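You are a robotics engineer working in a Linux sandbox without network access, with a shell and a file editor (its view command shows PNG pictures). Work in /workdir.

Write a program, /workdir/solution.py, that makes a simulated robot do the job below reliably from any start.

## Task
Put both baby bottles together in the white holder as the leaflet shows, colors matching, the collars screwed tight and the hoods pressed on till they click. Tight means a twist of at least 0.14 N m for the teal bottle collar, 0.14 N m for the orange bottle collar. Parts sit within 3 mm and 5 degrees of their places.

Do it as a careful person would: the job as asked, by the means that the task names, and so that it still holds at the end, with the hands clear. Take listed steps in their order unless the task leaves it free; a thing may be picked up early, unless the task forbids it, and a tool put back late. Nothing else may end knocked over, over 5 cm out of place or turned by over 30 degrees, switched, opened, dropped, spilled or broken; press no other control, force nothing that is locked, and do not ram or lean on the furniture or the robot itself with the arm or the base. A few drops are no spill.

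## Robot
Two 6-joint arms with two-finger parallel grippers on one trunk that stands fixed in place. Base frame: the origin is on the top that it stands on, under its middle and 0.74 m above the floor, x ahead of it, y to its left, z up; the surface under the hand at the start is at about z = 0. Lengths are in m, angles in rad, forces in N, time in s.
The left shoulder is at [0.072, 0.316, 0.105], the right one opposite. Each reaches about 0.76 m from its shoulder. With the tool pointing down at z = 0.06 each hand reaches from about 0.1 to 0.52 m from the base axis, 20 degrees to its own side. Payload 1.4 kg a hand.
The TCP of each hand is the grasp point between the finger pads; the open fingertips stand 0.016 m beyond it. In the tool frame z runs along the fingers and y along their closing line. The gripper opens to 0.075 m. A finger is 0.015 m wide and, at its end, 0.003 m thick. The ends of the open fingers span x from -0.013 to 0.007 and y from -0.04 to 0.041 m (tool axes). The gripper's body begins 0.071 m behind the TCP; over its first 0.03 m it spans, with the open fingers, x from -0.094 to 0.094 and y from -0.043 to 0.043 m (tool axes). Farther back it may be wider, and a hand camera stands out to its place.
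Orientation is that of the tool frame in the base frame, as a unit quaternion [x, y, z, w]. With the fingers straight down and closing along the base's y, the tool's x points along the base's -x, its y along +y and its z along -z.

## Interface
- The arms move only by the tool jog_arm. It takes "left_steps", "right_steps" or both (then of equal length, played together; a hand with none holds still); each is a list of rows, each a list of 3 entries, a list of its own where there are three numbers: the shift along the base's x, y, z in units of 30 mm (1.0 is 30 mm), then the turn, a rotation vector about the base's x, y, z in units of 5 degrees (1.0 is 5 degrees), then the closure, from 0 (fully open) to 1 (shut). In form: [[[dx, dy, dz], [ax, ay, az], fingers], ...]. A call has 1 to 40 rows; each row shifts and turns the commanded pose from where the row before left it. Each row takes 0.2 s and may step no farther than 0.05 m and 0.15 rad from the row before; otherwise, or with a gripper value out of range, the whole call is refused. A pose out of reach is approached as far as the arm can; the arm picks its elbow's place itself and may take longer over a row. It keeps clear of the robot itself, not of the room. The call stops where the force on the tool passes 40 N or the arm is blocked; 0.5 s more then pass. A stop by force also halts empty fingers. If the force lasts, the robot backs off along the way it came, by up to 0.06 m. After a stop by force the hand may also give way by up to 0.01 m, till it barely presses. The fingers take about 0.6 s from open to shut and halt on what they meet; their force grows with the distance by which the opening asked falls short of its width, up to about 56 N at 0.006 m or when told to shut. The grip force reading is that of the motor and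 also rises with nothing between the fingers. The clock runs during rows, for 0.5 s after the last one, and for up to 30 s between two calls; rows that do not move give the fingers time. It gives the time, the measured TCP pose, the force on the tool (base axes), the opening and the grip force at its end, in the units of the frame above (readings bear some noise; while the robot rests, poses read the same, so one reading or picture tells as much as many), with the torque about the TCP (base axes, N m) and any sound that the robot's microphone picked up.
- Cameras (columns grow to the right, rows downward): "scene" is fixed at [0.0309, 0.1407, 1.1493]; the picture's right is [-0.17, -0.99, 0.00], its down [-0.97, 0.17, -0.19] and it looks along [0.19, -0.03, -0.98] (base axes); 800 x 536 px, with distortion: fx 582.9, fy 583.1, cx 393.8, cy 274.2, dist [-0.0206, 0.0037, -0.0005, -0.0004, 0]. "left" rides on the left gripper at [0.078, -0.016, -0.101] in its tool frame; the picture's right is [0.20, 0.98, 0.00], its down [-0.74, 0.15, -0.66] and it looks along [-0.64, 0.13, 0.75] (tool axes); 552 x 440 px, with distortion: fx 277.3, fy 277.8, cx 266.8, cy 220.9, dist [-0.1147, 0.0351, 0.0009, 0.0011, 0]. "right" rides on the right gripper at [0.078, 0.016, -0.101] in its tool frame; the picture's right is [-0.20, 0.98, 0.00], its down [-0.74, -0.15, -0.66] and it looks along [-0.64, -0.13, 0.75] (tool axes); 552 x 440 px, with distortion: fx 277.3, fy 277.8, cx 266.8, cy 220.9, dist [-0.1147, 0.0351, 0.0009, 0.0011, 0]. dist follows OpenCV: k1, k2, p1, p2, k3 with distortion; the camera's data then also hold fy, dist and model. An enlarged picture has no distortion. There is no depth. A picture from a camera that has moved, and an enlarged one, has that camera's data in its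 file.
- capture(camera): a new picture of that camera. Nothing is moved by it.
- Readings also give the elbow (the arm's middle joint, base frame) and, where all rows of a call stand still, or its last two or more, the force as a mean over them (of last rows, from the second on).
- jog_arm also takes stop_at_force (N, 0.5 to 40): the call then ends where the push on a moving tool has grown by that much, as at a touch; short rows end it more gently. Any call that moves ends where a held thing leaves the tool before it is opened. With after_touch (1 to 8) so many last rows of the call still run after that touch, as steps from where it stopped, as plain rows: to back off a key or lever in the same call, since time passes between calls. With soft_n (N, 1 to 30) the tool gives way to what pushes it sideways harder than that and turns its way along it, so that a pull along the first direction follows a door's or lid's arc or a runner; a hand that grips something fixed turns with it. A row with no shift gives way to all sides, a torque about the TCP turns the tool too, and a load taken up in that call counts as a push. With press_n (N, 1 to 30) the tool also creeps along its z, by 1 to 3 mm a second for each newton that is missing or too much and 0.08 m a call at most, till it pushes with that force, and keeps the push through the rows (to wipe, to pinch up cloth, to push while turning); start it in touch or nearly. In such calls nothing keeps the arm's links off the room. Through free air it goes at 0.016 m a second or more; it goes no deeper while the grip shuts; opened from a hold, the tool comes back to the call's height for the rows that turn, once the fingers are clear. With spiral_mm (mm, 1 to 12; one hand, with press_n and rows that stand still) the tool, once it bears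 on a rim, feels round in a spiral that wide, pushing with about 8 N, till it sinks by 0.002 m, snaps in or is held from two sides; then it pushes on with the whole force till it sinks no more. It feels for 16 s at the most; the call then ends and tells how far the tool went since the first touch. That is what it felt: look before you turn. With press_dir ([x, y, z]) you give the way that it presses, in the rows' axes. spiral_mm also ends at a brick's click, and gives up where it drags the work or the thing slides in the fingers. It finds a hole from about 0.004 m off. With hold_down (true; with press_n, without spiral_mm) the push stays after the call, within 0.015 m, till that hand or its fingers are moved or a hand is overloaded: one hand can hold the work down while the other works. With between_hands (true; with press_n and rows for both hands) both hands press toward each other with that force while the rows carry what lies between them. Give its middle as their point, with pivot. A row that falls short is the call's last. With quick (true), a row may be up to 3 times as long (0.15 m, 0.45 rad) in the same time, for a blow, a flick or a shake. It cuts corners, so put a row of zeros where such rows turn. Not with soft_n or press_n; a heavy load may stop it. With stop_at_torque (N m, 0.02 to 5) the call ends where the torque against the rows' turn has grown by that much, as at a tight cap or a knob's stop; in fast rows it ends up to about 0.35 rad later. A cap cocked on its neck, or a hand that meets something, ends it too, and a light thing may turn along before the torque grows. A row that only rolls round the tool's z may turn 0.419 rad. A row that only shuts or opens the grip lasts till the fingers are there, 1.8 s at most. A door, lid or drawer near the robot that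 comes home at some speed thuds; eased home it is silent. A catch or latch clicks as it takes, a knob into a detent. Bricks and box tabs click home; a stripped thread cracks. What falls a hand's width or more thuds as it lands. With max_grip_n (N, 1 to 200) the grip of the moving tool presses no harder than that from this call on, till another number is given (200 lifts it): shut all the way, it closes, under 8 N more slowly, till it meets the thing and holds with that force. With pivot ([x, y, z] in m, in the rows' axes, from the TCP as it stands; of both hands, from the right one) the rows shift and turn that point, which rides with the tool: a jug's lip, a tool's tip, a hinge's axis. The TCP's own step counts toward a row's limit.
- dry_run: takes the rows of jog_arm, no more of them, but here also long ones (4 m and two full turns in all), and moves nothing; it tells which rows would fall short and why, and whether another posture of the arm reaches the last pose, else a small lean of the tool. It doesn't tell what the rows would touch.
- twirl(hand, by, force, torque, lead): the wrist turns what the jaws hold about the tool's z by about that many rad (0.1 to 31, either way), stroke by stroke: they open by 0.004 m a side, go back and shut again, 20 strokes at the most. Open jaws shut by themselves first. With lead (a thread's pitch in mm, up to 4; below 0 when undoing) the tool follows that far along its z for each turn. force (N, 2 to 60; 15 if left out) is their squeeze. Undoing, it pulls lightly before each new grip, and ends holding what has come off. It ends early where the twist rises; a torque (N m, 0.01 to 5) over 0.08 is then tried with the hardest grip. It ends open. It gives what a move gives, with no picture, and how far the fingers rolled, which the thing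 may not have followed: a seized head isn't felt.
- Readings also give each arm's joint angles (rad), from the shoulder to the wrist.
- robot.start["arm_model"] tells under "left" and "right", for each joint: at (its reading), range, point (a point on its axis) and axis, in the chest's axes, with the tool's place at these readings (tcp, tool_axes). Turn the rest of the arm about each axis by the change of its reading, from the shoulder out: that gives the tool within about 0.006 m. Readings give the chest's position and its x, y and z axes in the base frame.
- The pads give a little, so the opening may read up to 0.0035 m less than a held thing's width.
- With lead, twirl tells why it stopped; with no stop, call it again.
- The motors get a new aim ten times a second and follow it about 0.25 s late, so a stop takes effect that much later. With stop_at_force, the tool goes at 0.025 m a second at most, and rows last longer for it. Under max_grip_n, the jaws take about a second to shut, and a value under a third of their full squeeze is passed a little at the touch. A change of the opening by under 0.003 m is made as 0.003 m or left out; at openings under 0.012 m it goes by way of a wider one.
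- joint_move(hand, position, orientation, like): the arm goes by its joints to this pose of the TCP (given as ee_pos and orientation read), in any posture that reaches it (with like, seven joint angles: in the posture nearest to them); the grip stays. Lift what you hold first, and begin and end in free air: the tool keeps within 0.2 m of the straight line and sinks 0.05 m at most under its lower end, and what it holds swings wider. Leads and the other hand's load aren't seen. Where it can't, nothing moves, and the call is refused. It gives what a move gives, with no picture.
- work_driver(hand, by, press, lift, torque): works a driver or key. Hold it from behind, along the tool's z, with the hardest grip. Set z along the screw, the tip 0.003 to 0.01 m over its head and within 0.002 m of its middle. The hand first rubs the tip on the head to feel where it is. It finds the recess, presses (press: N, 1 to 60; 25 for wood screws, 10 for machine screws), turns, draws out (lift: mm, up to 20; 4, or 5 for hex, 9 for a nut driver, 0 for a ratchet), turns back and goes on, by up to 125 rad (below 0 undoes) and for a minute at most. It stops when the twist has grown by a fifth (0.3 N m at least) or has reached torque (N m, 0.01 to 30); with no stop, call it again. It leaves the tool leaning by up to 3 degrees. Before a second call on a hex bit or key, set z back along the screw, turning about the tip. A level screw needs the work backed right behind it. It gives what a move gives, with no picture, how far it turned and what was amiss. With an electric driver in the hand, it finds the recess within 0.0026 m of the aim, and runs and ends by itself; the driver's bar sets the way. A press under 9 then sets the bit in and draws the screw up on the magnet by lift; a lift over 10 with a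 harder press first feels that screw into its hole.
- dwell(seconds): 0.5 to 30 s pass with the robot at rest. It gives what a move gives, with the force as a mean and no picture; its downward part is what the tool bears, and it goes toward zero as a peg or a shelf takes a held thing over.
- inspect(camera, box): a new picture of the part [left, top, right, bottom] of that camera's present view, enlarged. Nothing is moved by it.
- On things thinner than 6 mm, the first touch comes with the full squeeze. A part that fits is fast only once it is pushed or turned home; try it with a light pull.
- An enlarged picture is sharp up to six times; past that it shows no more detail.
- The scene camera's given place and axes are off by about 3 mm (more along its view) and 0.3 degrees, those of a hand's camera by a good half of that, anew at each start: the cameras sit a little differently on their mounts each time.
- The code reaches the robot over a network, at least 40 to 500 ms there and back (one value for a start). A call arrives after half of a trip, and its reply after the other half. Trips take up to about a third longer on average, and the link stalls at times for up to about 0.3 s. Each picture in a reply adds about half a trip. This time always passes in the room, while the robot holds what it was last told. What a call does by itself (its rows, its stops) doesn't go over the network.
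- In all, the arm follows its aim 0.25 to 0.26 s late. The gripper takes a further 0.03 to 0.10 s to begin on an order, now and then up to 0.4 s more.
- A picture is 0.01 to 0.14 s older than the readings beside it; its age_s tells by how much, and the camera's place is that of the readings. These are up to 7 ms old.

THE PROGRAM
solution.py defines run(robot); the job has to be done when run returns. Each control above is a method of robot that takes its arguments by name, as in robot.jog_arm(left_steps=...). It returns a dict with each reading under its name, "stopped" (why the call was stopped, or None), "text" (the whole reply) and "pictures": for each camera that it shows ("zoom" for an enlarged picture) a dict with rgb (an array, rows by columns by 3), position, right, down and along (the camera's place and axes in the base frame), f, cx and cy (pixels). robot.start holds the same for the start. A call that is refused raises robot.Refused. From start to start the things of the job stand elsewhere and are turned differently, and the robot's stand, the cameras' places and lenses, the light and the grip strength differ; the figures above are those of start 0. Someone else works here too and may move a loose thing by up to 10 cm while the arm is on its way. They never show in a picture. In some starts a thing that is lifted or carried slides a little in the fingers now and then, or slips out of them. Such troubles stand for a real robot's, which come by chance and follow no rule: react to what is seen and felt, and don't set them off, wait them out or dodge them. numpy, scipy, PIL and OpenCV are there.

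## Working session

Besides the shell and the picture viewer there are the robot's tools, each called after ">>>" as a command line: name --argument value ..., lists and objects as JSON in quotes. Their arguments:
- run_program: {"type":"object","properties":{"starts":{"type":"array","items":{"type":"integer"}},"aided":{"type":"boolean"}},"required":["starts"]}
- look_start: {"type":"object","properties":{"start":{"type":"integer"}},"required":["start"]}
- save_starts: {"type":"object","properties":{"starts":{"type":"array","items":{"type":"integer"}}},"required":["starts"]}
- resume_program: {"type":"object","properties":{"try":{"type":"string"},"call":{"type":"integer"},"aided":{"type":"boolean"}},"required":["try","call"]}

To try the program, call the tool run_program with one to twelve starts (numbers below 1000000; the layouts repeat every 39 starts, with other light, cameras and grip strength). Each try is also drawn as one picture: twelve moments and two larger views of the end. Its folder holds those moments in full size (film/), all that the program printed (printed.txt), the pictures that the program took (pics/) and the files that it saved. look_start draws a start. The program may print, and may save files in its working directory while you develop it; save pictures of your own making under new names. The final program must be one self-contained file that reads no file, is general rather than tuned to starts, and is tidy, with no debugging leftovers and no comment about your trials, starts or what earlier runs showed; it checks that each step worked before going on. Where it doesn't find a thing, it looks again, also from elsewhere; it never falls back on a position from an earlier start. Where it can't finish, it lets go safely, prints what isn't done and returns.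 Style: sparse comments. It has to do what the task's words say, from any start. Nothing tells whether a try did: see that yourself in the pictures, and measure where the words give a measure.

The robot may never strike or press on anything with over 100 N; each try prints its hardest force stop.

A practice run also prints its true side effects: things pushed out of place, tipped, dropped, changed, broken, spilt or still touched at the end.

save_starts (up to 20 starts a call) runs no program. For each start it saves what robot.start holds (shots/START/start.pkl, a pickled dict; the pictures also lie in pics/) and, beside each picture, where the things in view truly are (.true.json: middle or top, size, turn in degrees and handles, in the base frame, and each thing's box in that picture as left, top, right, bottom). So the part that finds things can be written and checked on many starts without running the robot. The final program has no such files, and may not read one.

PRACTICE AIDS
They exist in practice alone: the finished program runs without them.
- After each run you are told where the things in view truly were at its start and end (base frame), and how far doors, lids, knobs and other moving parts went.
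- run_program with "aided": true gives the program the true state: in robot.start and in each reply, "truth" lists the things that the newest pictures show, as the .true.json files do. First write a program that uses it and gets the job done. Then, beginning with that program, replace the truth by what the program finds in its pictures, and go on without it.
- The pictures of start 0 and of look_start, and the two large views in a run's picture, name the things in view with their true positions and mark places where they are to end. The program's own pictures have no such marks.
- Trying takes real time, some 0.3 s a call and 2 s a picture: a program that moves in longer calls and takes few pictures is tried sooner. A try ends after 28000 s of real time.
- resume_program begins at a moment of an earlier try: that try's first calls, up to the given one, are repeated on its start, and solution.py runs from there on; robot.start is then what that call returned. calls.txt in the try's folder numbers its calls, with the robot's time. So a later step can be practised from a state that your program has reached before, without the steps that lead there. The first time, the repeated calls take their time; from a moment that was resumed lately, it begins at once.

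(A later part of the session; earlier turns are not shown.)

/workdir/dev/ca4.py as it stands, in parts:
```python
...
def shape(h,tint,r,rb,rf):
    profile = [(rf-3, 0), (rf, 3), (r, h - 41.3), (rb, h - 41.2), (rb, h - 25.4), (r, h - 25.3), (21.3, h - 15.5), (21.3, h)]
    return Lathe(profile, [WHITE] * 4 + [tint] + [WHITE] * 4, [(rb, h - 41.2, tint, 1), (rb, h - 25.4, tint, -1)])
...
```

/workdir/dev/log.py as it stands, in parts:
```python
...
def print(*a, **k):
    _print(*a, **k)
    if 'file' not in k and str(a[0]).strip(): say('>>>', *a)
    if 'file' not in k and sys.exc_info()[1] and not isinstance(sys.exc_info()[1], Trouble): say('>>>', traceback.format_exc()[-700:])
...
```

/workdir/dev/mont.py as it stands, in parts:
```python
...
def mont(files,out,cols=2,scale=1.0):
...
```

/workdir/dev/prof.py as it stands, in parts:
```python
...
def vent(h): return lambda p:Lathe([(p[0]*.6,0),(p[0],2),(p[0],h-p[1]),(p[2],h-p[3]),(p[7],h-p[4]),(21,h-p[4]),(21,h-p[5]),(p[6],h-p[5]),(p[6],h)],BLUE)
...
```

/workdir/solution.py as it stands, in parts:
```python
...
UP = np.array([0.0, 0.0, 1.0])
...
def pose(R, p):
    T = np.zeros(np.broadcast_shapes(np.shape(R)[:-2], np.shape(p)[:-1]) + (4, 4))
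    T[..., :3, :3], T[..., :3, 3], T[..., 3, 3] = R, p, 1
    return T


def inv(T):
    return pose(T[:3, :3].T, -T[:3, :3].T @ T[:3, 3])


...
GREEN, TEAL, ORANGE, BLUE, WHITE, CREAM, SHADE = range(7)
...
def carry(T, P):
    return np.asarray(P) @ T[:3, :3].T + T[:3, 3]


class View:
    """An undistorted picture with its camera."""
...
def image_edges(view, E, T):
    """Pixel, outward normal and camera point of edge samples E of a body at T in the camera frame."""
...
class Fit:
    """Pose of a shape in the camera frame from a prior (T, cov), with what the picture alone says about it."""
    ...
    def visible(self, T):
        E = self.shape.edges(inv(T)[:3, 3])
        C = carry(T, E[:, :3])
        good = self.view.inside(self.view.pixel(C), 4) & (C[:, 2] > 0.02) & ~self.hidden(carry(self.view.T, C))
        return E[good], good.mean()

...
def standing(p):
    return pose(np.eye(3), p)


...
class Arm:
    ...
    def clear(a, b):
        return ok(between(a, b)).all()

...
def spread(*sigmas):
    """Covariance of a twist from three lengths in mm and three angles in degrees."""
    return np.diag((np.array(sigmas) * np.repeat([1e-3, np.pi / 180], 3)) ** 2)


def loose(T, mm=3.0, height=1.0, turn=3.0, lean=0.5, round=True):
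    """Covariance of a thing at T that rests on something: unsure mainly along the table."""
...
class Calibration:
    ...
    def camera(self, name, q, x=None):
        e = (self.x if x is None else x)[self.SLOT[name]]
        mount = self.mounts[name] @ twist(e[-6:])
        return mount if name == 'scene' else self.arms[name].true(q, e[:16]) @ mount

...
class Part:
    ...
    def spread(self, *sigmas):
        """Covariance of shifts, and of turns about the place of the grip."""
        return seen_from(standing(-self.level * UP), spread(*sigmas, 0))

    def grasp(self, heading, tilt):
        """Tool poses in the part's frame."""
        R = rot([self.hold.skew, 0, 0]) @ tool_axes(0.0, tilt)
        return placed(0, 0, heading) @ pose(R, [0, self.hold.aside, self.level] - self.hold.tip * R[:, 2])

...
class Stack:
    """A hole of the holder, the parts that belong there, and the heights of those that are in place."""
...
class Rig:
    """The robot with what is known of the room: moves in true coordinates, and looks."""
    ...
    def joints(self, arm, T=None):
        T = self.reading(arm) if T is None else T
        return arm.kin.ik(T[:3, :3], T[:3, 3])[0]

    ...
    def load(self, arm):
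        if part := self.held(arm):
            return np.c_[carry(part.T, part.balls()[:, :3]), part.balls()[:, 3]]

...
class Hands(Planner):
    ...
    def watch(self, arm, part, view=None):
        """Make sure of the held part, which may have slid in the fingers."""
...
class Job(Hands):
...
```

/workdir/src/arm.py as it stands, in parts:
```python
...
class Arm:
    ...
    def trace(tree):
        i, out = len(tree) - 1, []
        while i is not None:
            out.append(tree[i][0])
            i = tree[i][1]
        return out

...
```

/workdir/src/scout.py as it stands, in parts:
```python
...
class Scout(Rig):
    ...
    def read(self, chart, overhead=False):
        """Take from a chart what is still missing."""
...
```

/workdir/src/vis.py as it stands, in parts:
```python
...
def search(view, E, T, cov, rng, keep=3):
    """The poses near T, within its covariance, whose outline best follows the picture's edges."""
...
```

```bash
cd /workdir && ls runs/*/trace.txt | wc -l; python - <<'E'
import glob,re
for f in sorted(glob.glob('runs/0[34]*/trace.txt')):
    if f<'runs/036': continue
    L=open(f).read().split('\n')
    for i,l in enumerate(L):
        if re.search(r' place [LR] tall vent',l):
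            out=[]
            for m in L[i+1:i+9]:
                m=re.sub(r'^ *\d+ +\d+ +','',m)
                if m.startswith(('lower','sits','>>>')): out.append(m[:30]); break
                m=m.replace('see tall vent','V').replace('see teal-stack','S').replace('True','Y').replace('False','N')
                m=re.sub(r' v\d+','',m); m=re.sub(r' q[\d.]+/[\d.]+(?= q)','',m)
                if m.startswith('V'): m=re.sub(r' \([-\d,]+\) t',' t',m); m=re.sub(r' in\([^)]*\)','',m)
                else: m=' '.join(m.split()[:4])
                out.append(m)
            print(f[5:17],' | '.join(out)[:260])
E
```

```text
116
036_start104 V l Y  q0.96/0.61 t0 err(-7,0,-1) T1 -79 | S l None q0.00/0.00 | holder l None q0.00/0.00 | holder s Y q0.99/0.62 | V l Y  q0.90/0.35 t1 err(-7,-1,-1) T1 -79 | S l Y q0.84/0.49 | lower True (0.1,0.3,-0.2) [-0.
036_start105 V l Y  q0.96/0.61 t2 err(6,4,-2) T6 -68 | S l None q0.00/0.00 | holder l None q0.00/0.00 | holder s Y q0.99/0.43 | V l Y  q0.93/0.36 t1 err(4,2,-3) T4 -67 | S l Y q0.83/0.44 | lower True (-0.1,0.7,0.3) [2. 
036_start106 V l Y  q0.92/0.59 t1 err(2,-6,3) T1 -88 | S l None q0.00/0.00 | holder l None q0.00/0.00 | holder s Y q0.97/0.23 | V l Y  q0.91/0.30 t1 err(3,-9,2) T1 -87 | S l Y q0.86/0.57 | lower True (-0.6,-0.2,0.3) [-1
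036_start108 V l Y  q0.96/0.61 t1 err(-4,-1,0) T1 -70 | S l None q0.00/0.00 | holder l None q0.00/0.00 | holder s None q0.69/0.19 | V l Y  q1.00/0.37 t0 err(-5,-0,0) T1 -71 | S l Y q0.80/0.46 | lower True (-0.5,0.4,-0.3) [-1
036_start111 V l Y  q0.94/0.59 t1 err(5,-2,-0) T0 -88 | S l None q0.00/0.00 | holder l None q0.00/0.00 | holder s Y q1.00/0.35 | V l Y  q0.91/0.31 t0 err(6,-4,1) T1 -88 | S l Y q0.84/0.57 | lower True (0.4,-0.6,1.5) [1. 
036_start112 V r Y  q0.71/0.60 t1 err(4,-2,-2) T0 -80 | S r None q0.00/0.00 | holder r None q0.00/0.00 | holder s None q0.69/0.10 | V r Y  q0.81/0.35 t0 err(6,-3,-2) T1 -80 | S r Y q0.78/0.44 | lower True (0.2,-0.9,1.2) [ 0.
036_start113 V l Y  q0.93/0.64 t0 err(-3,-0,-1) T0 -61 | S l None q0.00/0.00 | holder l None q0.00/0.00 | holder s Y q0.99/0.60 | V l Y  q0.92/0.37 t0 err(-4,-1,-1) T1 -62 | S l Y q0.81/0.50 | lower True (0.7,0.0,0.5) [ 1. 
036_start114 V l Y  q0.97/0.62 t0 err(5,-1,-0) T1 -70 | S l None q0.00/0.00 | holder l None q0.00/0.00 | holder s Y q1.00/0.54 | V l Y  q0.91/0.39 t0 err(6,-1,0) T1 -70 | S l Y q0.90/0.47 | lower True (-0.6,-0.8,0.1) [ 0
036_start115 V l Y  q0.94/0.59 t0 err(2,-2,1) T1 -79 | S l None q0.00/0.00 | holder l None q0.00/0.00 | holder s Y q0.97/0.73 | V l Y  q0.95/0.33 t1 err(3,-1,1) T1 -80 | S l Y q0.86/0.57 | lower True (-0.9,-0.2,0.7) [1.
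037_start111 V l Y  q0.95/0.59 t1 err(5,-2,-1) T1 -88 | S l None q0.00/0.00 | holder l None q0.00/0.00 | holder s Y q0.98/0.35 | V l Y  q0.94/0.34 t1 err(8,-5,0) T1 -86 | S l Y q0.85/0.54 | lower True (0.3,-1.0,-0.1) [0.
037_start112 V l Y  q0.86/0.57 t1 err(4,-3,-0) T2 -88 | S l None q0.00/0.00 | holder l None q0.00/0.00 | holder s Y q1.00/0.69 | V l Y  q0.80/0.29 t1 err(6,-2,-0) T2 -88 | S l Y q0.90/0.49 | lower True (-0.6,0.1,0.6) [ 1.
037_start114 V l Y  q0.92/0.61 t1 err(6,-4,1) T1 -70 | S l None q0.00/0.00 | holder l None q0.00/0.00 | holder s Y q1.00/0.55 | V l Y  q0.93/0.39 t1 err(7,-3,0) T1 -71 | S l Y q0.88/0.45 | lower True (-0.2,-0.5,1.0) [0.
037_start116 V l Y  q0.84/0.72 t1 err(-1,-4,-2) T1 -50 | S l None q0.00/0.00 | holder l None q0.00/0.00 | holder s Y q0.99/0.68 | V l Y  q0.78/0.43 t0 err(-1,-5,-1) T0 -50 | S l Y q0.79/0.58 | lower True (-0.5,-0.0,-0.2) [ 
037_start117 V l Y  q0.95/0.56 t1 err(-0,-2,1) T1 -88 | S l None q0.00/0.00 | holder l None q0.00/0.00 | holder s Y q1.00/0.67 | V l Y  q0.92/0.28 t0 err(-1,-3,1) T2 -89 | S l Y q0.81/0.56 | lower True (-0.2,0.8,-0.6) [ 1
037_start118 V l Y  q0.96/0.58 t0 err(6,-0,3) T1 -89 | S l None q0.00/0.00 | holder l None q0.00/0.00 | holder s Y q0.88/0.73 | V l Y  q0.91/0.29 t0 err(5,-1,3) T1 -89 | S l Y q0.86/0.57 | lower True (1.0,-0.9,1.0) [0. 
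037_start119 V l Y  q0.94/0.63 t0 err(-5,-0,-2) T1 -60 | S l None q0.00/0.00 | holder l None q0.00/0.00 | holder s Y q1.00/0.31 | V l Y  q0.93/0.39 t0 err(-3,-0,-2) T0 -60 | S l Y q0.83/0.49 | lower True (-0.7,0.6,0.3) [-2.
037_start120 V l Y  q0.90/0.56 t1 err(-7,1,0) T0 -80 | S l None q0.00/0.00 | holder l None q0.00/0.00 | holder s Y q1.00/0.65 | V l Y  q0.86/0.35 t1 err(-7,2,0) T1 -81 | S l Y q0.88/0.43 | lower True (-0.8,-0.2,-0.7) [ 
037_start121 V r Y  q0.80/0.72 t0 err(-8,1,1) T1 -51 | S r None q0.00/0.00 | holder r None q0.00/0.00 | holder s Y q0.96/0.16 | V r Y  q0.76/0.42 t1 err(-7,0,1) T1 -50 | S r Y q0.84/0.62 | lower True (0.5,-0.0,-0.1) [-0
038_start122 V l Y  q0.97/0.60 t1 err(-5,-1,0) T1 -71 | S l None q0.00/0.00 | holder l None q0.00/0.00 | holder s Y q1.00/0.74 | V l Y  q1.00/0.37 t1 err(-5,-1,1) T1 -72 | S l Y q0.81/0.47 | lower True (0.3,0.2,1.0) [ 1. 
038_start123 V l Y  q0.96/0.58 t1 err(-0,-2,-0) T1 -80 | S l None q0.00/0.00 | holder l None q0.00/0.00 | holder s Y q1.00/0.69 | V l Y  q0.97/0.33 t0 err(1,-2,0) T1 -80 | S l Y q0.81/0.47 | lower True (0.3,-0.4,0.5) [0. 
038_start124 V r Y  q0.84/0.59 t0 err(-3,1,2) T1 -88 | S r None q0.00/0.00 | holder r None q0.00/0.00 | holder s Y q1.00/0.69 | V r Y  q0.97/0.29 t0 err(-2,1,3) T1 -89 | S r Y q0.72/0.57 | lower True (0.1,0.9,2.1) [ 3. 
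038_start125 V l Y  q0.90/0.71 t1 err(4,0,-0) T0 -52 | S l None q0.00/0.00 | holder l None q0.00/0.00 | holder s Y q0.99/0.71 | V l Y  q0.88/0.46 t1 err(4,1,-0) T1 -53 | S l Y q0.83/0.56 | lower True (-0.4,0.1,0.7) [ 0.
038_start126 V l Y  q0.90/0.63 t0 err(-1,4,1) T1 -70 | S l None q0.00/0.00 | holder l None q0.00/0.00 | holder s Y q0.95/0.30 | V l Y  q0.93/0.38 t1 err(-1,3,0) T1 -71 | S l Y q0.78/0.48 | lower True (-0.4,-0.5,1.1) [0.
038_start127 V r Y  q0.85/0.64 t1 err(-8,-1,-2) T1 -62 | S r None q0.00/0.00 | holder r None q0.00/0.00 | holder s Y q0.99/0.52 | V r Y  q0.76/0.39 t0 err(-8,-0,-2) T0 -62 | S r Y q0.79/0.45 | lower True (-0.8,0.2,-0.1) [ 1
038_start128 V l Y  q0.93/0.59 t0 err(-4,-3,3) T2 -89 | S l None q0.00/0.00 | holder l None q0.00/0.00 | holder s Y q1.00/0.44 | V l Y  q0.84/0.27 t0 err(-5,-3,3) T1 -89 | S l Y q0.80/0.57 | lower True (0.6,0.3,-0.6) [-0.
038_start129 V l Y  q0.83/0.66 t0 err(8,-1,1) T0 -61 | S l None q0.00/0.00 | holder l None q0.00/0.00 | holder s Y q0.95/0.47 | V l Y  q0.93/0.38 t0 err(10,-2,2) T0 -60 | S l Y q0.81/0.58 | lower True (0.4,-1.1,0.9) [ 0.
038_start130 V r Y  q0.96/0.59 t0 err(-3,-3,0) T1 -89 | S r None q0.00/0.00 | holder r None q0.00/0.00 | holder s None q0.35/0.25 | V r Y  q0.92/0.32 t0 err(-3,-1,2) T2 -89 | S r Y q0.80/0.56 | lower True (0.2,-0.4,-0.0) [0.
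039_start131 V l Y  q0.96/0.59 t0 err(-1,1,2) T1 -80 | S l None q0.00/0.00 | holder l None q0.00/0.00 | holder s Y q0.96/0.68 | V l Y  q0.94/0.33 t1 err(-1,0,2) T1 -81 | S l Y q0.91/0.51 | lower True (0.5,-0.4,0.5) [-1.
039_start132 V l Y  q0.95/0.75 t6 err(-3,-2,-1) T5 -48 | S l None q0.00/0.00 | holder l None q0.00/0.00 | holder s Y q0.99/0.17 | V l Y  q0.81/0.43 t0 err(-3,-1,-1) T1 -48 | S l Y q0.89/0.60 | lower True (-0.1,0.1,0.6) [ 0.
039_start133 V l Y  q0.85/0.73 t1 err(-0,-1,-0) T1 -50 | S l None q0.00/0.00 | holder l None q0.00/0.00 | holder s Y q0.96/0.68 | V l Y  q0.85/0.43 t0 err(1,-0,-0) T0 -50 | S l Y q0.92/0.59 | lower True (0.1,-0.6,1.4) [1. 
039_start134 V l Y  q0.88/0.65 t0 err(4,1,0) T1 -61 | S l None q0.00/0.00 | holder l None q0.00/0.00 | holder s Y q1.00/0.30 | V l Y  q0.90/0.36 t0 err(5,2,1) T1 -61 | S l Y q0.79/0.59 | lower True (0.1,-0.2,0.8) [0. 
039_start135 V l Y  q0.91/0.61 t1 err(-6,-2,-0) T1 -70 | S l None q0.00/0.00 | holder l None q0.00/0.00 | holder s Y q1.00/0.15 | V l Y  q0.93/0.36 t1 err(-5,-1,0) T0 -71 | S l Y q0.91/0.47 | lower True (-0.5,0.7,1.6) [-0.
039_start136 V l Y  q0.95/0.57 t0 err(8,-1,2) T1 -79 | S l None q0.00/0.00 | holder l None q0.00/0.00 | holder s Y q1.00/0.55 | V l Y  q0.99/0.32 t1 err(7,-1,2) T1 -81 | S l Y q0.79/0.49 | lower True (0.1,-0.6,0.5) [0. 
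039_start137 V l Y  q0.94/0.65 t0 err(-4,-2,1) T0 -60 | S l None q0.00/0.00 | holder l None q0.00/0.00 | holder s Y q0.96/0.64 | V l Y  q0.92/0.39 t1 err(-2,-2,1) T1 -60 | S l Y q0.76/0.52 | lower True (-0.3,0.5,1.6) [ 1.
039_start138 V r Y  q0.88/0.64 t0 err(-2,2,-2) T0 -60 | S r None q0.00/0.00 | holder r None q0.00/0.00 | holder s Y q0.91/0.24 | V r Y  q0.88/0.38 t0 err(-2,3,-2) T0 -60 | S r Y q0.80/0.50 | lower True (-0.8,1.3,-0.3) [1.
039_start139 V l Y  q0.74/0.64 t1 err(0,-3,1) T0 -61 | S l None q0.00/0.00 | holder l None q0.00/0.00 | holder s Y q1.00/0.50 | V l Y  q0.88/0.38 t1 err(1,-1,-1) T1 -62 | S l Y q0.79/0.50 | lower True (-1.0,0.3,0.8) [-0.
046_start152 V l Y  q0.94/0.64 t0 err(-3,-1,-2) T1 -61 | S l None q0.00/0.00 | holder l None q0.00/0.00 | holder s Y q0.87/0.58 | V l Y  q0.90/0.37 t0 err(-2,-1,-2) T1 -61 | S l Y q0.82/0.54 | lower True (-1.2,-0.4,3.0) [ 0
046_start153 V l Y  q0.94/0.62 t1 err(1,-2,1) T1 -69 | S l None q0.00/0.00 | holder l None q0.00/0.00 | holder s Y q0.99/0.35 | V l Y  q0.92/0.37 t0 err(2,-3,1) T1 -70 | S l Y q0.88/0.52 | lower True (0.4,0.8,1.1) [ 1. 
046_start173 V l Y  q0.86/0.74 t0 err(3,1,-0) T1 -48 | S l None q0.00/0.00 | holder l None q0.00/0.00 | holder s Y q0.99/0.65 | V l Y  q0.77/0.42 t2 err(4,-0,-0) T1 -46 | S l Y q0.90/0.61 | lower True (0.3,-0.4,-0.6) [1.
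046_start175 V l Y  q0.89/0.59 t0 err(8,-2,1) T1 -77 | S l None q0.00/0.00 | holder l None q0.00/0.00 | holder s Y q1.00/0.58 | V l Y  q0.91/0.37 t0 err(9,-1,1) T1 -77 | S l Y q0.54/0.49 | lower True (0.1,1.2,0.3) [ 2. 
046_start176 V l Y  q0.93/0.64 t0 err(-2,-2,-2) T0 -60 | S l None q0.00/0.00 | holder l None q0.00/0.00 | holder s Y q1.00/0.47 | V l Y  q0.91/0.37 t0 err(-2,-2,-1) T0 -61 | S l Y q0.77/0.54 | lower True (-0.6,0.9,0.8) [ 2.
046_start179 V l Y  q0.95/0.57 t0 err(-0,-7,1) T1 -89 | S l None q0.00/0.00 | holder l None q0.00/0.00 | holder s Y q1.00/0.67 | V l Y  q0.86/0.31 t2 err(0,-10,2) T2 -87 | S l Y q0.89/0.57 | lower True (-0.5,0.2,1.1) [0. 
046_start192 V l Y  q0.91/0.62 t0 err(2,-2,1) T2 -70 | S l None q0.00/0.00 | holder l None q0.00/0.00 | holder s Y q0.97/0.31 | V l Y  q0.92/0.37 t0 err(3,-2,0) T2 -70 | S l Y q0.91/0.48 | lower True (-1.2,-0.0,0.2) [ 0
046_start196 V l Y  q0.90/0.62 t0 err(3,0,1) T2 -88 | S l None q0.00/0.00 | holder l None q0.00/0.00 | holder s Y q0.98/0.74 | V l Y  q0.86/0.30 t1 err(4,-2,1) T1 -88 | S l Y q0.89/0.57 | lower True (-0.5,0.3,2.1) [-1.
046_start197 V l Y  q0.92/0.66 t0 err(-4,-1,-4) T0 -61 | S l None q0.00/0.00 | holder l None q0.00/0.00 | holder s Y q1.00/0.31 | V l Y  q0.91/0.38 t1 err(-4,-1,-4) T1 -62 | S l Y q0.85/0.49 | lower True (-0.6,-0.1,0.5) [-0
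```

```bash
cd /workdir && cat src/plan.py; sed -n 1,200p src/arm.py
```

```text
HEADINGS = np.radians(np.arange(0, 360, 10))
SPINS = placed(0, 0, HEADINGS)


class Seat:
    """Where a part is to go, how high above that it is lined up, and what it goes onto."""

    def __init__(self, T, rise, under=()):
        self.T, self.rise, self.under = T, rise, list(under)


class Plan:
    """A hold on a part, an arm, the tool's lean from the part's axis and, if the part has to be set down on the way, where."""

    def __init__(self, score, hold=None, arm=None, lean=0.0, relay=None):
        self.score, self.hold, self.arm, self.lean, self.relay = score, hold, arm, lean, relay


class Planner(Scout):
    """Chooses grips. Scores below zero mean no way, those of one and more a comfortable way."""

    def ease(self, arm, T, rise, blocks, opening, daring=0.0):
        """Scores of tool poses T (..., 4, 4) that are reached from straight above."""
        Q, free = arm.solve(np.stack([lifted(T.reshape(-1, 4, 4), z) for z in np.linspace(0, rise, 4)], 1))
        free = np.where(np.abs(np.diff(Q, axis=1)).max((1, 2)) < 1.0, free.min(1), -1)
        score = np.full(len(free), -1.0)
        if (ok := (free > 0.04) & (T[..., 2, 2].ravel() < 0.1)).any():
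            clear = clearance(arm, Q[ok].reshape(-1, 6), blocks + [self.partner(arm).parked], None, opening, None, 3).reshape(-1, 4).min(1)
            clear = np.maximum(clear, 0.3 * (clear + daring))
            score[ok] = np.where(clear > 0.001, np.minimum(clear / 0.012, 1) * np.minimum(free[ok] / 0.25, 1) ** 0.5
                                 + 0.1 * np.minimum(free[ok], 0.6) + 2 * np.minimum(clear, 0.03), -1)
        return score.reshape(T.shape[:-2]) * arm.trust(T)

    def ways_to_take(self, arm, part, lean, T=None):
        """Scores and tool poses for gripping the part where it is or, more coarsely, at poses T of one attitude."""
        coarse = T is not None
        T = T if coarse else part.T
        first = T.reshape(-1, 4, 4)[0]
        rolls = np.array([0]) if coarse else np.arange(-5, 6) * 0.15
        upright = abs(first[2, 2]) > 0.8
        tools = T[..., None, :, :] @ part.grasp(HEADINGS[::4 if coarse else 1] if upright else np.pi * (lean < 0) + rolls, lean)
        if part.hold.aside and not part.hold.skew and not -0.2 < lean < 0.6:
            return -np.ones(tools.shape[:-2]), tools
        true = tools if coarse else lifted(tools, -self.afloat(part))
        score = self.ease(arm, true, part.headroom(first), self.blocks([part]), part.span, part.daring)
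        return score * (1 if upright else 1 - 0.6 * np.abs(rolls)), tools

    def ways_to_put(self, arm, part, seat, grip):
        """Scores and part poses for seating the part with the tool at grip in its frame."""
        poses = seat.T @ SPINS
        rise = max(seat.rise, part.headroom(seat.T))
        return self.ease(arm, poses @ grip, rise, self.blocks([part, *seat.under]), part.span), poses

    def sight(self, part, lean):
        """How well the hand's camera sees a part held at that lean meet its place."""
        if part.kind == 'bottle':
            return np.interp(lean, [0.4, 0.55 if part.level > 0.1 else 0.9, 1.0], [1, 0.9, 0.3])
        return 1 - 0.1 * abs(lean - 0.6)

    def grips(self, part, hold, score, leans):
        part.use(hold)
        found = [Plan(score(arm, lean), hold, arm, lean) for arm in self.arms.values() for lean in np.radians(leans)]
        return sorted((g for g in found if g.score > 0), key=lambda g: -g.score)

    def plan(self, part, seat):
        """The best plan; where there is none, the hand may come closer to things than it should."""
        for part.daring in (0.0, 0.007, 0.012):
            if (plan := self.best_plan(part, seat)).arm:
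                break
        return plan

    def best_plan(self, part, seat):
        take = lambda arm, lean: self.ways_to_take(arm, part, lean)[0].max()
        put = lambda arm, lean: self.ways_to_put(arm, part, seat, part.grasp(0.0, lean))[0].max() * self.sight(part, lean)
        leans = np.arange(-60, 91, 10) if part.T[2, 2] > 0.8 else np.arange(-140, 141, 10)
        takes, puts = self.grips(part, part.holds[0], take, leans), self.grips(part, part.holds[0], put, np.arange(0, 91, 10))
        plans = [Plan(0)] + [Plan(min(a.score, b.score) + 0.1 * (a.score + b.score), a.hold, a.arm, a.lean)
                             for a in takes for b in puts if (a.arm, a.lean) == (b.arm, b.lean)]
        for hold in part.holds:
            if max(p.score for p in plans) < hold.merit - 0.05 and puts:
                plans += self.relays(part, self.grips(part, hold, take, leans), puts)
        part.use(part.holds[0])
        return max(plans, key=lambda p: p.score)

    def free_spots(self, part, R):
        """Poses on the table, well clear of all else, for the part turned about the vertical from R."""
        spots = self.rng.uniform([0.12, -0.5, 0], [0.45, 0.5, 2 * np.pi], (600, 3))
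        T = placed(*spots.T) @ part.on_table(R)
        P = part.balls()[:, :3] @ np.swapaxes(T[:, :3, :3], 1, 2) + T[:, None, :3, 3]
        clear = np.min([b.distance(P).min(1) for b in self.blocks([part]) + FIXTURES], 0)
        return T[(clear > 0.03) & self.table.bare(P).all(1)][:120]

    def relays(self, part, takes, puts):
        """Plans that set the part down where a better grip can be had."""
        plans = []

        def there(g):
            part.use(g.hold)
            return np.minimum(g.score, self.ways_to_take(g.arm, part, g.lean, T)[0].max(1))

        for R in [R for R in part.rests() if R[2, 2] > 0.8 or part.T[2, 2] < 0.8]:
            T, upright = self.free_spots(part, R), R[2, 2] > 0.8
            if len(T) == 0 or not takes:
                continue
            second = np.max([there(g) for g in puts if (0.3 < g.lean < 0.75 if upright else g.lean > 0.8)] or [-np.ones(len(T))], 0)
            far = np.linalg.norm(T[:, :3, 3] - self.cal.holder()[:3, 3], axis=1)
            for g in takes[:10]:
                score = np.minimum(there(g), second) * g.hold.merit * (0.9 - 0.1 * far)
                plans.append(Plan(score.max(), g.hold, g.arm, g.lean, T[np.argmax(score)]))
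        return plans

    def circling(self, arm, part, T, lean, skip):
        """Joint readings of grips all round the part at T, which of them are free, and the trust in them."""
        tools = T @ part.grasp(np.radians(np.arange(0, 360, 5)), lean)
        Q, free = arm.solve(tools)
        free = free > 0.06
        if free.any():
            free[free] = clearance(arm, Q[free], self.blocks(skip) + [self.partner(arm).parked], None, 0.075) > 0.005
        return Q, free, arm.trust(tools)

    def sweep(self, stack, collar, T):
        """Arm, lean and falling headings of the best stroke round the collar."""
        options = []
        for arm in self.arms.values():
            for lean in np.radians([0, 5, 10, 15, 20, 30, 40]):
                Q, free, trust = self.circling(arm, collar, T, lean, stack.members)
                linked = np.tile(free & np.roll(free, -1) & (np.abs(np.roll(Q, -1, 0) - Q).max(1) < 0.25), 2)
                length, first = max((np.argmin(linked[i:i + len(Q)]), i) for i in range(len(Q)))
                spare = max(length - 32, 0) // 2
                headings = np.radians(5 * (first + np.arange(length - spare, spare - 1, -1)))
                options.append((min(length, 26) * (1 - abs(lean - 0.2)) * trust[(first + length // 2) % len(Q)] ** 0.5, arm, lean, headings))
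        score, *best = max(options, key=lambda o: o[0])
        if score < 0.5:
            raise Trouble(f'no room to turn the {collar.name}')
        return best

    def stiffest(self, stack, hood):
        """Arm, lean and heading of the grip that loads the soft wrist least when it pushes the hood down."""
        options = []
        for arm in self.arms.values():
            for lean in np.radians(np.arange(0, 45, 5)):
                Q, free, trust = self.circling(arm, hood, hood.T, lean, stack.members)
                strain = np.linalg.norm(arm.levers(Q)[:, 3:], axis=1) + 0.1 * np.maximum(0.2 - arm.freedom(Q), 0)
                strain -= 0.02 * np.log(trust)
                options += [(strain[i], arm, lean, np.radians(5 * i)) for i in np.flatnonzero(free)]
        if not options:
            raise Trouble(f'no room to press the {hood.name}')
        return min(options, key=lambda o: o[0])[1:]


def adjoint(T):
    R, (x, y, z) = T[:3, :3], T[:3, 3]
    A = np.zeros((6, 6))
    A[:3, :3] = A[3:, 3:] = R
    A[:3, 3:] = np.array([[0, -z, y], [z, 0, -x], [-y, x, 0]]) @ R
    return A


def shifted(T, d):
    return pose(T[..., :3, :3], T[..., :3, 3] + d)


def lifted(T, z):
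    return shifted(T, np.multiply.outer(z, UP))


def standing(p):
    return pose(np.eye(3), p)


def gap(A, B):
    return np.linalg.norm(A[:3, 3] - B[:3, 3]), np.linalg.norm(rotvec(A[:3, :3] @ B[:3, :3].T))


class Block:
    """A box or a round post (half sizes r, r, h) to keep clear of."""

    def __init__(self, T, half, round=False):
        self.T, self.half, self.round = T, np.asarray(half, float), round
        self.back, self.reach = inv(T), np.linalg.norm(self.half)

    def corners(self):
        return carry(self.T, np.mgrid[-1:2:2, -1:2:2, -1:2:2].reshape(3, -1).T * self.half)

    def distance(self, P):
        L = np.abs(carry(self.back, P))
        if self.round:
            d = np.stack([np.hypot(L[..., 0], L[..., 1]) - self.half[0], L[..., 2] - self.half[2]], -1)
        else:
            d = L - self.half
        return np.linalg.norm(np.maximum(d, 0), axis=-1) + np.minimum(d.max(-1), 0)


def post(x, y, r, top):
    return Block(standing([x, y, 0]), [r, r, top], True)


def rod(a, b, r):
    a, b = np.asarray(a, float), np.asarray(b, float)
    return Block(pose(frame_along(b - a), (a + b) / 2), [r, r, np.linalg.norm(b - a) / 2], True)


def frame_along(z):
    """Axes with the given z and a level y."""
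    z = unit(z)
    y = np.cross(UP, z) if abs(z[2]) < 0.8 else np.cross(z, [1, 0, 0])
    return np.stack([np.cross(unit(y), z), unit(y), z], 1)


# Balls (x, y beyond the pad, z, radius) that cover a finger, and the rest of the hand.
FINGER = np.array([(3.5, 1.5, 12.5, 3.5), (-3, 1.5, 12.5, 3.5), (3, 2, 5, 4), (-4, 2, 5, 4), (-10, 2, 4, 4),
                   (2, 3, -4, 5), (-8, 3, -4, 5), (-17, 3, -6, 5), (0, 6, -16, 7), (-14, 6, -16, 7), (-28, 6, -20, 7),
                   (-3, 9, -30, 10), (-22, 9, -30, 10), (-42, 9, -35, 10), (-6, 14, -48, 14), (-32, 14, -48, 14),
                   (-58, 14, -50, 14), (-82, 14, -57, 13)]) / 1000
PALM = np.array([(x, y, -76, 16) for x in (-7, -32, -57, -82) for y in (-29, 0, 29)] +
                [(-44, 0, -108, 34), (-44, 0, -140, 33), (-44, 0, -175, 32), (-85, 0, -98, 20)]) / 1000
STALK = np.array([(0, 3, -117, 12), (22, 7, -116, 12), (44, 11, -114, 12), (64, 14, -112, 12), (87, 17, -110, 22)]) / 1000
FIXTURES = [post(0, 0, 0.057, 0.13), rod([0, 0, 0.1], [-0.2, 0, 0.55], 0.035)]
FIXTURES += [post(0.06, y, 0.052, 0.15) for y in (-0.3, 0.3)] + [Block(standing([0.06, y, 0]), [0.038, 0.102, 0.022]) for y in (-0.3, 0.3)]
TRUNK = np.vstack([np.linspace([0, 0, 0.05, 0.05], [-0.2, 0, 0.55, 0.035], 20)]
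                  + [np.linspace([0.06, y, 0.03, 0.042], [0.06, y, 0.115, 0.052], 4) for y in (-0.3, 0.3)])
HOME = np.array([-0.7, -0.5, 1.5, 1.2, 1.57, 0])


class Arm:
    """One arm, with a model of how its true pose differs from its readings."""
    DEG, STIFF = np.pi / 180, np.array([330, 330, 330, 12, 12, 12])
    MEAN = np.r_[0, 0, 0, np.array([0, -0.5, 0, 0, 0, 0, 0, 0, 0, 0.16, 0.16, 0.5, 0.5]) * DEG]
    SIGMA = np.r_[0.006, 0.006, 0.005, np.array([0.5, 0.8, 0.4, 0.7, 0.8, 1.0, 2.5, 3, 2.5, 0.06, 0.08, 0.4, 0.6]) * DEG]

    def __init__(self, side):
        self.side, self.kin = side, Kin(side)
        self.error = self.MEAN.copy()
        self.closure, self.opening, self.aim, self.failed = 0.0, 0.075, None, []
        shoulder, elbow = self.kin.chain(HOME)[0][1:3]
        self.parked = rod(shoulder, elbow + 0.25 * (elbow - shoulder), 0.045 + APART)

    def sag(self, q, error):
        P, A, R, p = self.kin.chain(q)
        masses = [(1.2, (P[..., 1, :] + P[..., 2, :]) / 2), (1.0, (P[..., 2, :] + P[..., 3, :]) / 2),
                  (0.45, (P[..., 3, :] + P[..., 4, :]) / 2), (1.0, p + R @ [-0.042, 0, -0.113])]
        dq = np.zeros(np.shape(q)) + error[6:12]
        for j in range(1, 5):
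            moment = sum(m * (c - P[..., j, :]) for m, c in masses[j - 1:])
            dq[..., j] += error[11 + j] * 9.81 * np.sum(A[..., j, :] * np.cross(UP, moment), -1)
        return dq

    def footing(self, error):
        return standing(self.kin.base) @ twist(error[:6]) @ standing(-self.kin.base)

    def true(self, q, error=None):
        error = self.error if error is None else error
        return self.footing(error) @ self.kin.fk(q + self.sag(q, error))

    def solve(self, T):
        """Joint readings that truly put the tool at T (..., 4, 4), and their margin to limits and singularities."""
        T = inv(self.footing(self.error)) @ T
        true, margin = self.kin.ik(T[..., :3, :3], T[..., :3, 3])
        q = true - self.sag(true - self.error[6:12], self.error)
        return q, np.where(margin < -0.2, margin, self.freedom(q))

    def trust(self, T):
        """Weights that fall for tool poses close to aims at which something has gone wrong."""
        return 0.3 ** sum((np.abs((T - bad) * [1, 1, 1, 12]).max((-1, -2)) < 0.4 for bad in self.failed), np.zeros(T.shape[:-2]))

    def levers(self, q):
        """Torque on each joint from a newton that pushes the tool upward."""
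        P, A, _, p = self.kin.chain(q)
        return np.cross(A, p[..., None, :] - P)[..., 2]

    def leaning(self, q, force):
        """The aim at which the soft joints, held at q, push down with that force."""
        return q - force * self.levers(q) / self.STIFF

    def freedom(self, q):
        P = self.kin.chain(q)[0]
        out = np.sum((P[..., 4, :2] - P[..., 0, :2]) * unit(P[..., 1, :2] - P[..., 0, :2]), -1)
        lo, hi = np.maximum(self.kin.LO, [-2.2, -9, 0.5, -9, 0.25, -9]), np.minimum(self.kin.HI, [2.2, 9, 9, 9, 2.89, 9])
        return np.minimum(np.minimum(q - lo, hi - q).min(-1), (out - 0.06) * 4)

    def hand_balls(self, opening):
        fingers = FINGER + [0, opening / 2, 0, 0]
        return np.vstack([fingers, fingers * [1, -1, 1, 1], PALM, STALK * [1, self.kin.s, 1, 1]])

    def balls(self, q, opening=None, load=None):
        """Centres (..., n, 3) and radii of balls that cover the links, the hand and a load (balls in tool axes)."""
        P, A, R, p = self.kin.chain(q + self.sag(q, self.error))
        sh, el, w4, w5 = (P[..., i, :] for i in range(1, 5))
        knee = el + 0.045 * np.cross(unit(w4 - el), A[..., 1, :])
        links = [(sh + (el - sh) * t, 0.045) for t in (0.25, 0.5, 0.75)] + [(el, 0.055), (knee, 0.05)]
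        links += [(knee + (w4 - knee) * t, 0.04) for t in (0.2, 0.4, 0.6, 0.8)]
        links += [(w4, 0.047), (w5 - 0.055 * self.kin.s * A[..., 4, :], 0.045)]
        hand = self.hand_balls(self.opening if opening is None else opening)
        if load is not None:
            hand = np.vstack([hand, load])
        C = np.concatenate([np.stack([c for c, _ in links], -2), p[..., None, :] + hand[:, :3] @ np.swapaxes(R, -1, -2)], -2)
        return carry(self.footing(self.error), C), np.r_[[r for _, r in links], hand[:, 3]]


LINKS = 11
SHY, APART = 0.012, 0.025  # The controller keeps the hand this far from the robot's body, and the arms from each other.


def clearance(arm, Q, blocks, other=None, opening=None, load=None, tips=1, floor=0.0):
    """Least distance, up to 0.05 m, of the arm at each of Q (n, 6) from the blocks, the table and both arms."""
    C, r = arm.balls(Q, opening, load)
    D = C[..., 2] - r - floor
    D[:, :3] = 0.05
    fingers = np.s_[:, LINKS:LINKS + 2 * len(FINGER)]
    D[fingers] = D[fingers] * tips + 0.004 * (tips - 1)
    D = np.minimum(D, 0.05)
    for b in blocks + FIXTURES:
        R = r + SHY * (b in FIXTURES) * (np.arange(len(r)) >= LINKS)
        near = np.linalg.norm(C - b.T[:3, 3], axis=-1) < b.reach + R + 0.05
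        if np.allclose(b.T[:2, 3], arm.kin.base[:2]):
            near[:, :4] = False
        if near.any():
            D[near] = np.minimum(D[near], b.distance(C[near]) - np.broadcast_to(R, near.shape)[near])
    D = D.min(1)
    free = np.r_[LINKS:LINKS + 2 * len(FINGER) + 12, LINKS + 2 * len(FINGER) + len(PALM):len(r)]
    own = np.linalg.norm(C[:, free, None] - C[:, None, :9], axis=-1) - r[free, None] - r[:9]
    D = np.minimum(D, own.min((1, 2)) + 0.004)
    if other is not None:
        O, s = other
        for c, radius in zip(O, s):
            near = np.linalg.norm(C[:, [3, 7, 9, LINKS]] - c, axis=-1).min(1) < 0.3
            if near.any():
                D[near] = np.minimum(D[near], (np.linalg.norm(C[near] - c, axis=-1) - r).min(1) - radius - APART)
    return D


LEVER = np.array([0.45, 0.45, 0.4, 0.27, 0.2, 0.13])


def between(a, b, step=0.02):
    n = int(np.linalg.norm((b - a) * LEVER) / step) + 1
    return a + (b - a) * np.linspace(0, 1, n + 1)[:, None]


def find_route(arm, start, goal, room, rng, margin=0.02):
    """Joint waypoints from start to goal that keep the margin, or less only close to the ends; None if there are none."""
    ends = np.array([start, goal])
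    tight, cramped = room(ends) - 0.003, arm.freedom(ends) - 0.01

    def ok(Q):
        away = np.linalg.norm((Q[:, None] - ends) * LEVER, axis=-1)
        need = np.minimum(margin, (tight + 0.25 * np.maximum(away - 0.02, 0)).min(1))
        return (room(Q) >= need) & (arm.freedom(Q) >= np.minimum(0.02, (cramped + 0.2 * away).min(1)))
```

```bash
cd /workdir && cat > dev/h160b.py <<'E'
exec(open('solution.py').read())
import json,glob,sys
sys.path.insert(0,'dev'); from mont import mont
np.set_printoptions(suppress=True,precision=1,linewidth=200)
def pic(run,n):
    f=glob.glob(f'runs/{run}/pics/{n:03d}_*.png')[0]; d=json.load(open(f[:-3]+'json')); d['rgb']=cv2.imread(f)[...,::-1].copy(); return View(d)
run='047_start160'; rng=np.random.default_rng(0)
u,_,vt=np.linalg.svd(np.array([[-0.20,0.98,0],[-0.74,-0.15,-0.66],[-0.64,-0.13,0.75]]).T)
M=pose(u@vt,[0.078,0.016,-0.101])
st=Stack('teal',TEAL,'tall',-.052,140); vent=st.parts[1]
ims=[]
for n in (267,270,271,277,311,315,316,322):
    v=pic(run,n); res=[]
    for lean in range(10,120,10):
        G=inv(vent.grasp(0.,np.radians(lean)))
        f=Fit(v,vent.shape,inv(M)@G,vent.spread(4,2,4,6 if n==277 else 2,8),lambda P:np.zeros(len(P),bool),rng)
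        res.append((f.quality*f.seen**.3,f))
    res.sort(key=lambda r:-r[0])
    for _,f in res[:3]:
        T=M@f.T; W=v.T@f.T
        print(n,'q%.2f/%.2f'%(f.quality,f.seen),carry(T,vent.level*UP)*1000,'pitch %.1f roll %.1f'%(np.degrees(np.arctan2(T[0,2],-T[2,2])),np.degrees(np.arcsin(T[1,2]))),'tip',W[:3,3]*1000,'grip',carry(W,vent.level*UP)*1000)
    f=res[0][1]; im=v.rgb[...,::-1].copy()
    for q in image_edges(v,f.visible(f.T)[0],f.T)[0]: cv2.circle(im,tuple(np.round(q).astype(int).tolist()),2,(255,0,255),-1)
    k=470/max(im.shape[:2]); ims.append(cv2.resize(im,None,fx=k,fy=k,interpolation=cv2.INTER_AREA))
    if n in (277,322):
        best=None
        for k in range(6):
            T=standing([.128,-.08,.006]+rng.normal(0,.012,3))
            f=Fit(v,st.parts[0].shape,inv(v.T)@T,loose(T,12,8,0,3),lambda P:np.zeros(len(P),bool),rng)
            if best is None or f.quality>best.quality: best=f
        W=v.T@best.T; print('  bottle q%.2f'%best.quality,carry(W,.14*UP)*1000,W[:3,2]*57)
mont(ims,'/tmp/m1.png',4)
E
OMP_NUM_THREADS=1 python dev/h160b.py
```

```text
267 q0.89/0.79 [ 0.8 -0.6  5.3] pitch -52.8 roll 0.2 tip [ 221.  -234.4   36.7] grip [ 259.1 -358.3   58.7]
267 q0.88/0.80 [ 0.6 -0.7  5.7] pitch -53.4 roll 0.1 tip [ 221.  -234.1   37.5] grip [ 259.1 -358.3   58.3]
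267 q0.88/0.80 [ 0.6 -0.7  5.7] pitch -53.5 roll 0.1 tip [ 221.  -234.1   37.6] grip [ 259.1 -358.3   58.3]
270 q0.74/0.87 [ 0.6 -0.5  7.5] pitch -44.6 roll 1.2 tip [123.2 -47.2 186.5] grip [110.5 -71.9 315.1]
270 q0.74/0.80 [ 0.3 -0.5  5.6] pitch -51.7 roll 0.4 tip [110.6 -59.5 185.6] grip [109.7 -73.  316.4]
270 q0.72/0.88 [ 1.  -0.5  6.7] pitch -43.1 roll 1.3 tip [125.1 -45.5 187.4] grip [110.  -72.5 315.2]
271 q0.93/0.77 [ 0.6 -0.4  4.6] pitch -50.3 roll 0.3 tip [111.7 -57.7 186.1] grip [109.  -73.7 316.6]
271 q0.93/0.75 [ 0.6 -0.4  4.9] pitch -50.7 roll 0.2 tip [111.1 -58.1 186. ] grip [109.1 -73.5 316.6]
271 q0.91/0.76 [ 0.4 -0.4  5.2] pitch -51.3 roll 0.2 tip [110.5 -58.7 185.8] grip [109.4 -73.2 316.5]
277 q0.79/0.70 [-2.4 -0.4  3.1] pitch -97.3 roll 3.3 tip [  51.4 -150.7  121.2] grip [112.1 -71.2 206.5]
277 q0.78/0.70 [-2.4 -0.3  2.8] pitch -96.8 roll 3.5 tip [  52.  -150.3  120.3] grip [112.  -71.3 206.7]
277 q0.78/0.70 [-2.4 -0.4  3.1] pitch -96.8 roll 3.5 tip [  52.1 -150.2  120.2] grip [112.1 -71.2 206.5]
  bottle q0.29 [133.1 -45.6 145. ] [-1.6  1.1 57. ]
311 q0.84/0.81 [ 0.5 -0.6  4.6] pitch -52.0 roll 1.1 tip [ 428.9 -438.8   40.7] grip [ 316.4 -497.4   75.7]
311 q0.85/0.79 [-0.2 -1.   6.1] pitch -55.2 roll 0.5 tip [ 430.6 -438.3   46.4] grip [ 316.3 -497.2   73.9]
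311 q0.84/0.81 [ 0.5 -0.6  4.6] pitch -52.0 roll 1.1 tip [ 428.9 -438.8   40.9] grip [ 316.4 -497.4   75.6]
315 q0.90/0.79 [ 0.8 -0.5  4.9] pitch -55.4 roll 0.7 tip [143.9 -77.2 177.9] grip [128.1 -80.2 308.4]
315 q0.89/0.81 [ 1.3 -0.3  3.6] pitch -52.7 roll 1.0 tip [142.7 -72.5 178.3] grip [128.4 -81.6 308.7]
315 q0.88/0.81 [ 1.3 -0.3  3.5] pitch -52.6 roll 1.0 tip [142.7 -72.3 178.3] grip [128.4 -81.7 308.7]
316 q0.92/0.76 [ 1.6 -0.3  3.5] pitch -52.3 roll 1.1 tip [142.7 -71.7 178.2] grip [128.5 -81.8 308.6]
316 q0.92/0.76 [ 1.5 -0.3  3.6] pitch -52.4 roll 1.1 tip [142.8 -72.  178.2] grip [128.5 -81.8 308.6]
316 q0.93/0.74 [ 0.9 -0.6  5.3] pitch -56.3 roll 0.6 tip [144.5 -78.8 177.6] grip [128.1 -79.9 308.1]
322 q0.78/0.79 [ 0.8 -0.6  5. ] pitch -55.4 roll 0.6 tip [143.7 -73.7  67.2] grip [129.4 -77.  197.8]
322 q0.78/0.78 [ 0.9 -0.5  4.9] pitch -55.2 roll 0.6 tip [143.6 -73.2  67.2] grip [129.4 -77.1 197.9]
322 q0.78/0.78 [ 0.7 -0.6  5.2] pitch -55.7 roll 0.6 tip [143.8 -74.1  67.1] grip [129.4 -76.8 197.8]
  bottle q0.74 [134.7 -83.5 159.9] [-5.9 -4.4 56.5]
```

```bash
cd /workdir && cat > dev/vp.py <<'E'
# replay of watch() on the held vent's pictures of a clean run
exec(open('solution.py').read())
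import json,glob,sys,os
sys.path.insert(0,'dev'); from mont import mont
np.set_printoptions(suppress=True,precision=1,linewidth=200)
def raw(run,n,cam=None):
    f=glob.glob(f'runs/{run}/pics/{n:03d}_{cam or "*"}.png')[0]; d=json.load(open(f[:-3]+'json')); d['rgb']=cv2.imread(f)[...,::-1].copy(); return d
def mount(side):
    s=1 if side=='right' else -1
    u,_,vt=np.linalg.svd(np.array([[-0.20*s,0.98,0],[-0.74,-0.15*s,-0.66],[-0.64,-0.13*s,0.75]]).T)
    return pose(u@vt,[0.078,0.016*s,-0.101])
def job(run,seed=0):
    class R: pass
    r=R(); r.start={'pictures':{c:raw(run,0,c) for c in ('left','right','scene')}}
    for side in ('left','right'):
        T=View(r.start['pictures'][side]).T@inv(mount(side))
        r.start[side+'_orientation']=Rot.from_matrix(T[:3,:3]).as_quat(); r.start[side+'_ee_pos']=T[:3,3]
    j=Job(r); j.rng=np.random.default_rng(seed); j.cal.P*=1e-4; return j
def view(j,run,n,side):
    v=View(raw(run,n)); arm=j.arms[side]; T=v.T@inv(j.cal.mounts[side])
    j.now={**j.now,side+'_orientation':Rot.from_matrix(T[:3,:3]).as_quat(),side+'_ee_pos':T[:3,3]}
    v.name,v.q=side,j.joints(arm); v.T=j.cal.camera(side,v.q); v.white=None; return v
pitch=lambda T: np.degrees(np.arctan2(T[0,2],-T[2,2]))
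if __name__=='__main__':
    run='047_start160'; ims=[]
    old=Rig.fit; F=[]
    def fit(self,*a,**k):
        f=old(self,*a,**k); F.append(f); return f
    Rig.fit=fit
    for seed in range(12):
        j=job(run,seed); arm=j.arms['right']; arm.opening=0.041; vent=j.stacks[1].parts[1]
        vent.hand,vent.T,vent.cov=arm,inv(vent.grasp(0.,np.radians(50+seed%4))),vent.spread(1.2,.5,1.2,.7,1.5)
        s=''
        for n in (267,270):
            v=view(j,run,n,'right'); F.clear(); j.watch(arm,vent,v)
            s+=' | %d '%n+' '.join('q%.2f/%.2f p%.1f s%.0f'%(f.quality,f.seen,pitch(j.cal.mounts['right']@f.T),f.surprise) for f in F)+' -> %.1f'%pitch(vent.T)
        print(s)
        if seed<2:
            for f in F:
                im=v.rgb[...,::-1].copy()
                for q in image_edges(v,f.visible(f.T)[0],f.T)[0]: cv2.circle(im,tuple(np.round(q).astype(int).tolist()),2,(255,0,255),-1)
                ims.append(im)
    mont(ims,'/tmp/m1.png',4)
E
OMP_NUM_THREADS=1 python dev/vp.py
```

```text
 | 267 q0.92/0.72 p-53.0 s5 -> -52.3 | 270 q0.69/0.73 p-53.4 s1 q0.76/0.76 p-43.3 s2 -> -43.4
 | 267 q0.92/0.73 p-53.1 s4 -> -52.6 | 270 q0.70/0.73 p-53.6 s1 q0.76/0.76 p-45.1 s1 -> -45.2
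 | 267 q0.92/0.72 p-53.2 s3 -> -53.0 | 270 q0.71/0.73 p-53.7 s1 q0.72/0.74 p-48.0 s1 -> -53.4
 | 267 q0.92/0.72 p-53.4 s2 -> -53.3 | 270 q0.70/0.73 p-53.8 s0 q0.69/0.74 p-48.7 s1 -> -53.6
 | 267 q0.92/0.73 p-52.9 s5 -> -52.2 | 270 q0.65/0.73 p-53.4 s1 q0.69/0.74 p-48.7 s0 -> -53.0
 | 267 q0.92/0.72 p-53.1 s4 -> -52.6 | 270 q0.70/0.73 p-53.5 s1 q0.70/0.75 p-48.6 s0 -> -53.2
 | 267 q0.92/0.72 p-53.3 s3 -> -53.0 | 270 q0.71/0.73 p-53.7 s0 q0.69/0.74 p-48.8 s0 -> -53.4
 | 267 q0.92/0.72 p-53.4 s2 -> -53.3 | 270 q0.71/0.73 p-53.9 s0 q0.69/0.74 p-48.7 s1 -> -53.7
 | 267 q0.92/0.73 p-52.9 s5 -> -52.2 | 270 q0.71/0.73 p-53.4 s1 q0.76/0.76 p-46.1 s1 -> -49.8
 | 267 q0.92/0.73 p-53.1 s4 -> -52.6 | 270 q0.70/0.73 p-53.5 s1 q0.76/0.76 p-43.4 s2 -> -43.6
 | 267 q0.92/0.72 p-53.2 s3 -> -53.0 | 270 q0.69/0.74 p-53.9 s1 q0.69/0.75 p-48.6 s1 -> -53.6
 | 267 q0.92/0.72 p-53.4 s2 -> -53.3 | 270 q0.70/0.73 p-53.8 s0 q0.67/0.74 p-49.6 s0 -> -53.6
```

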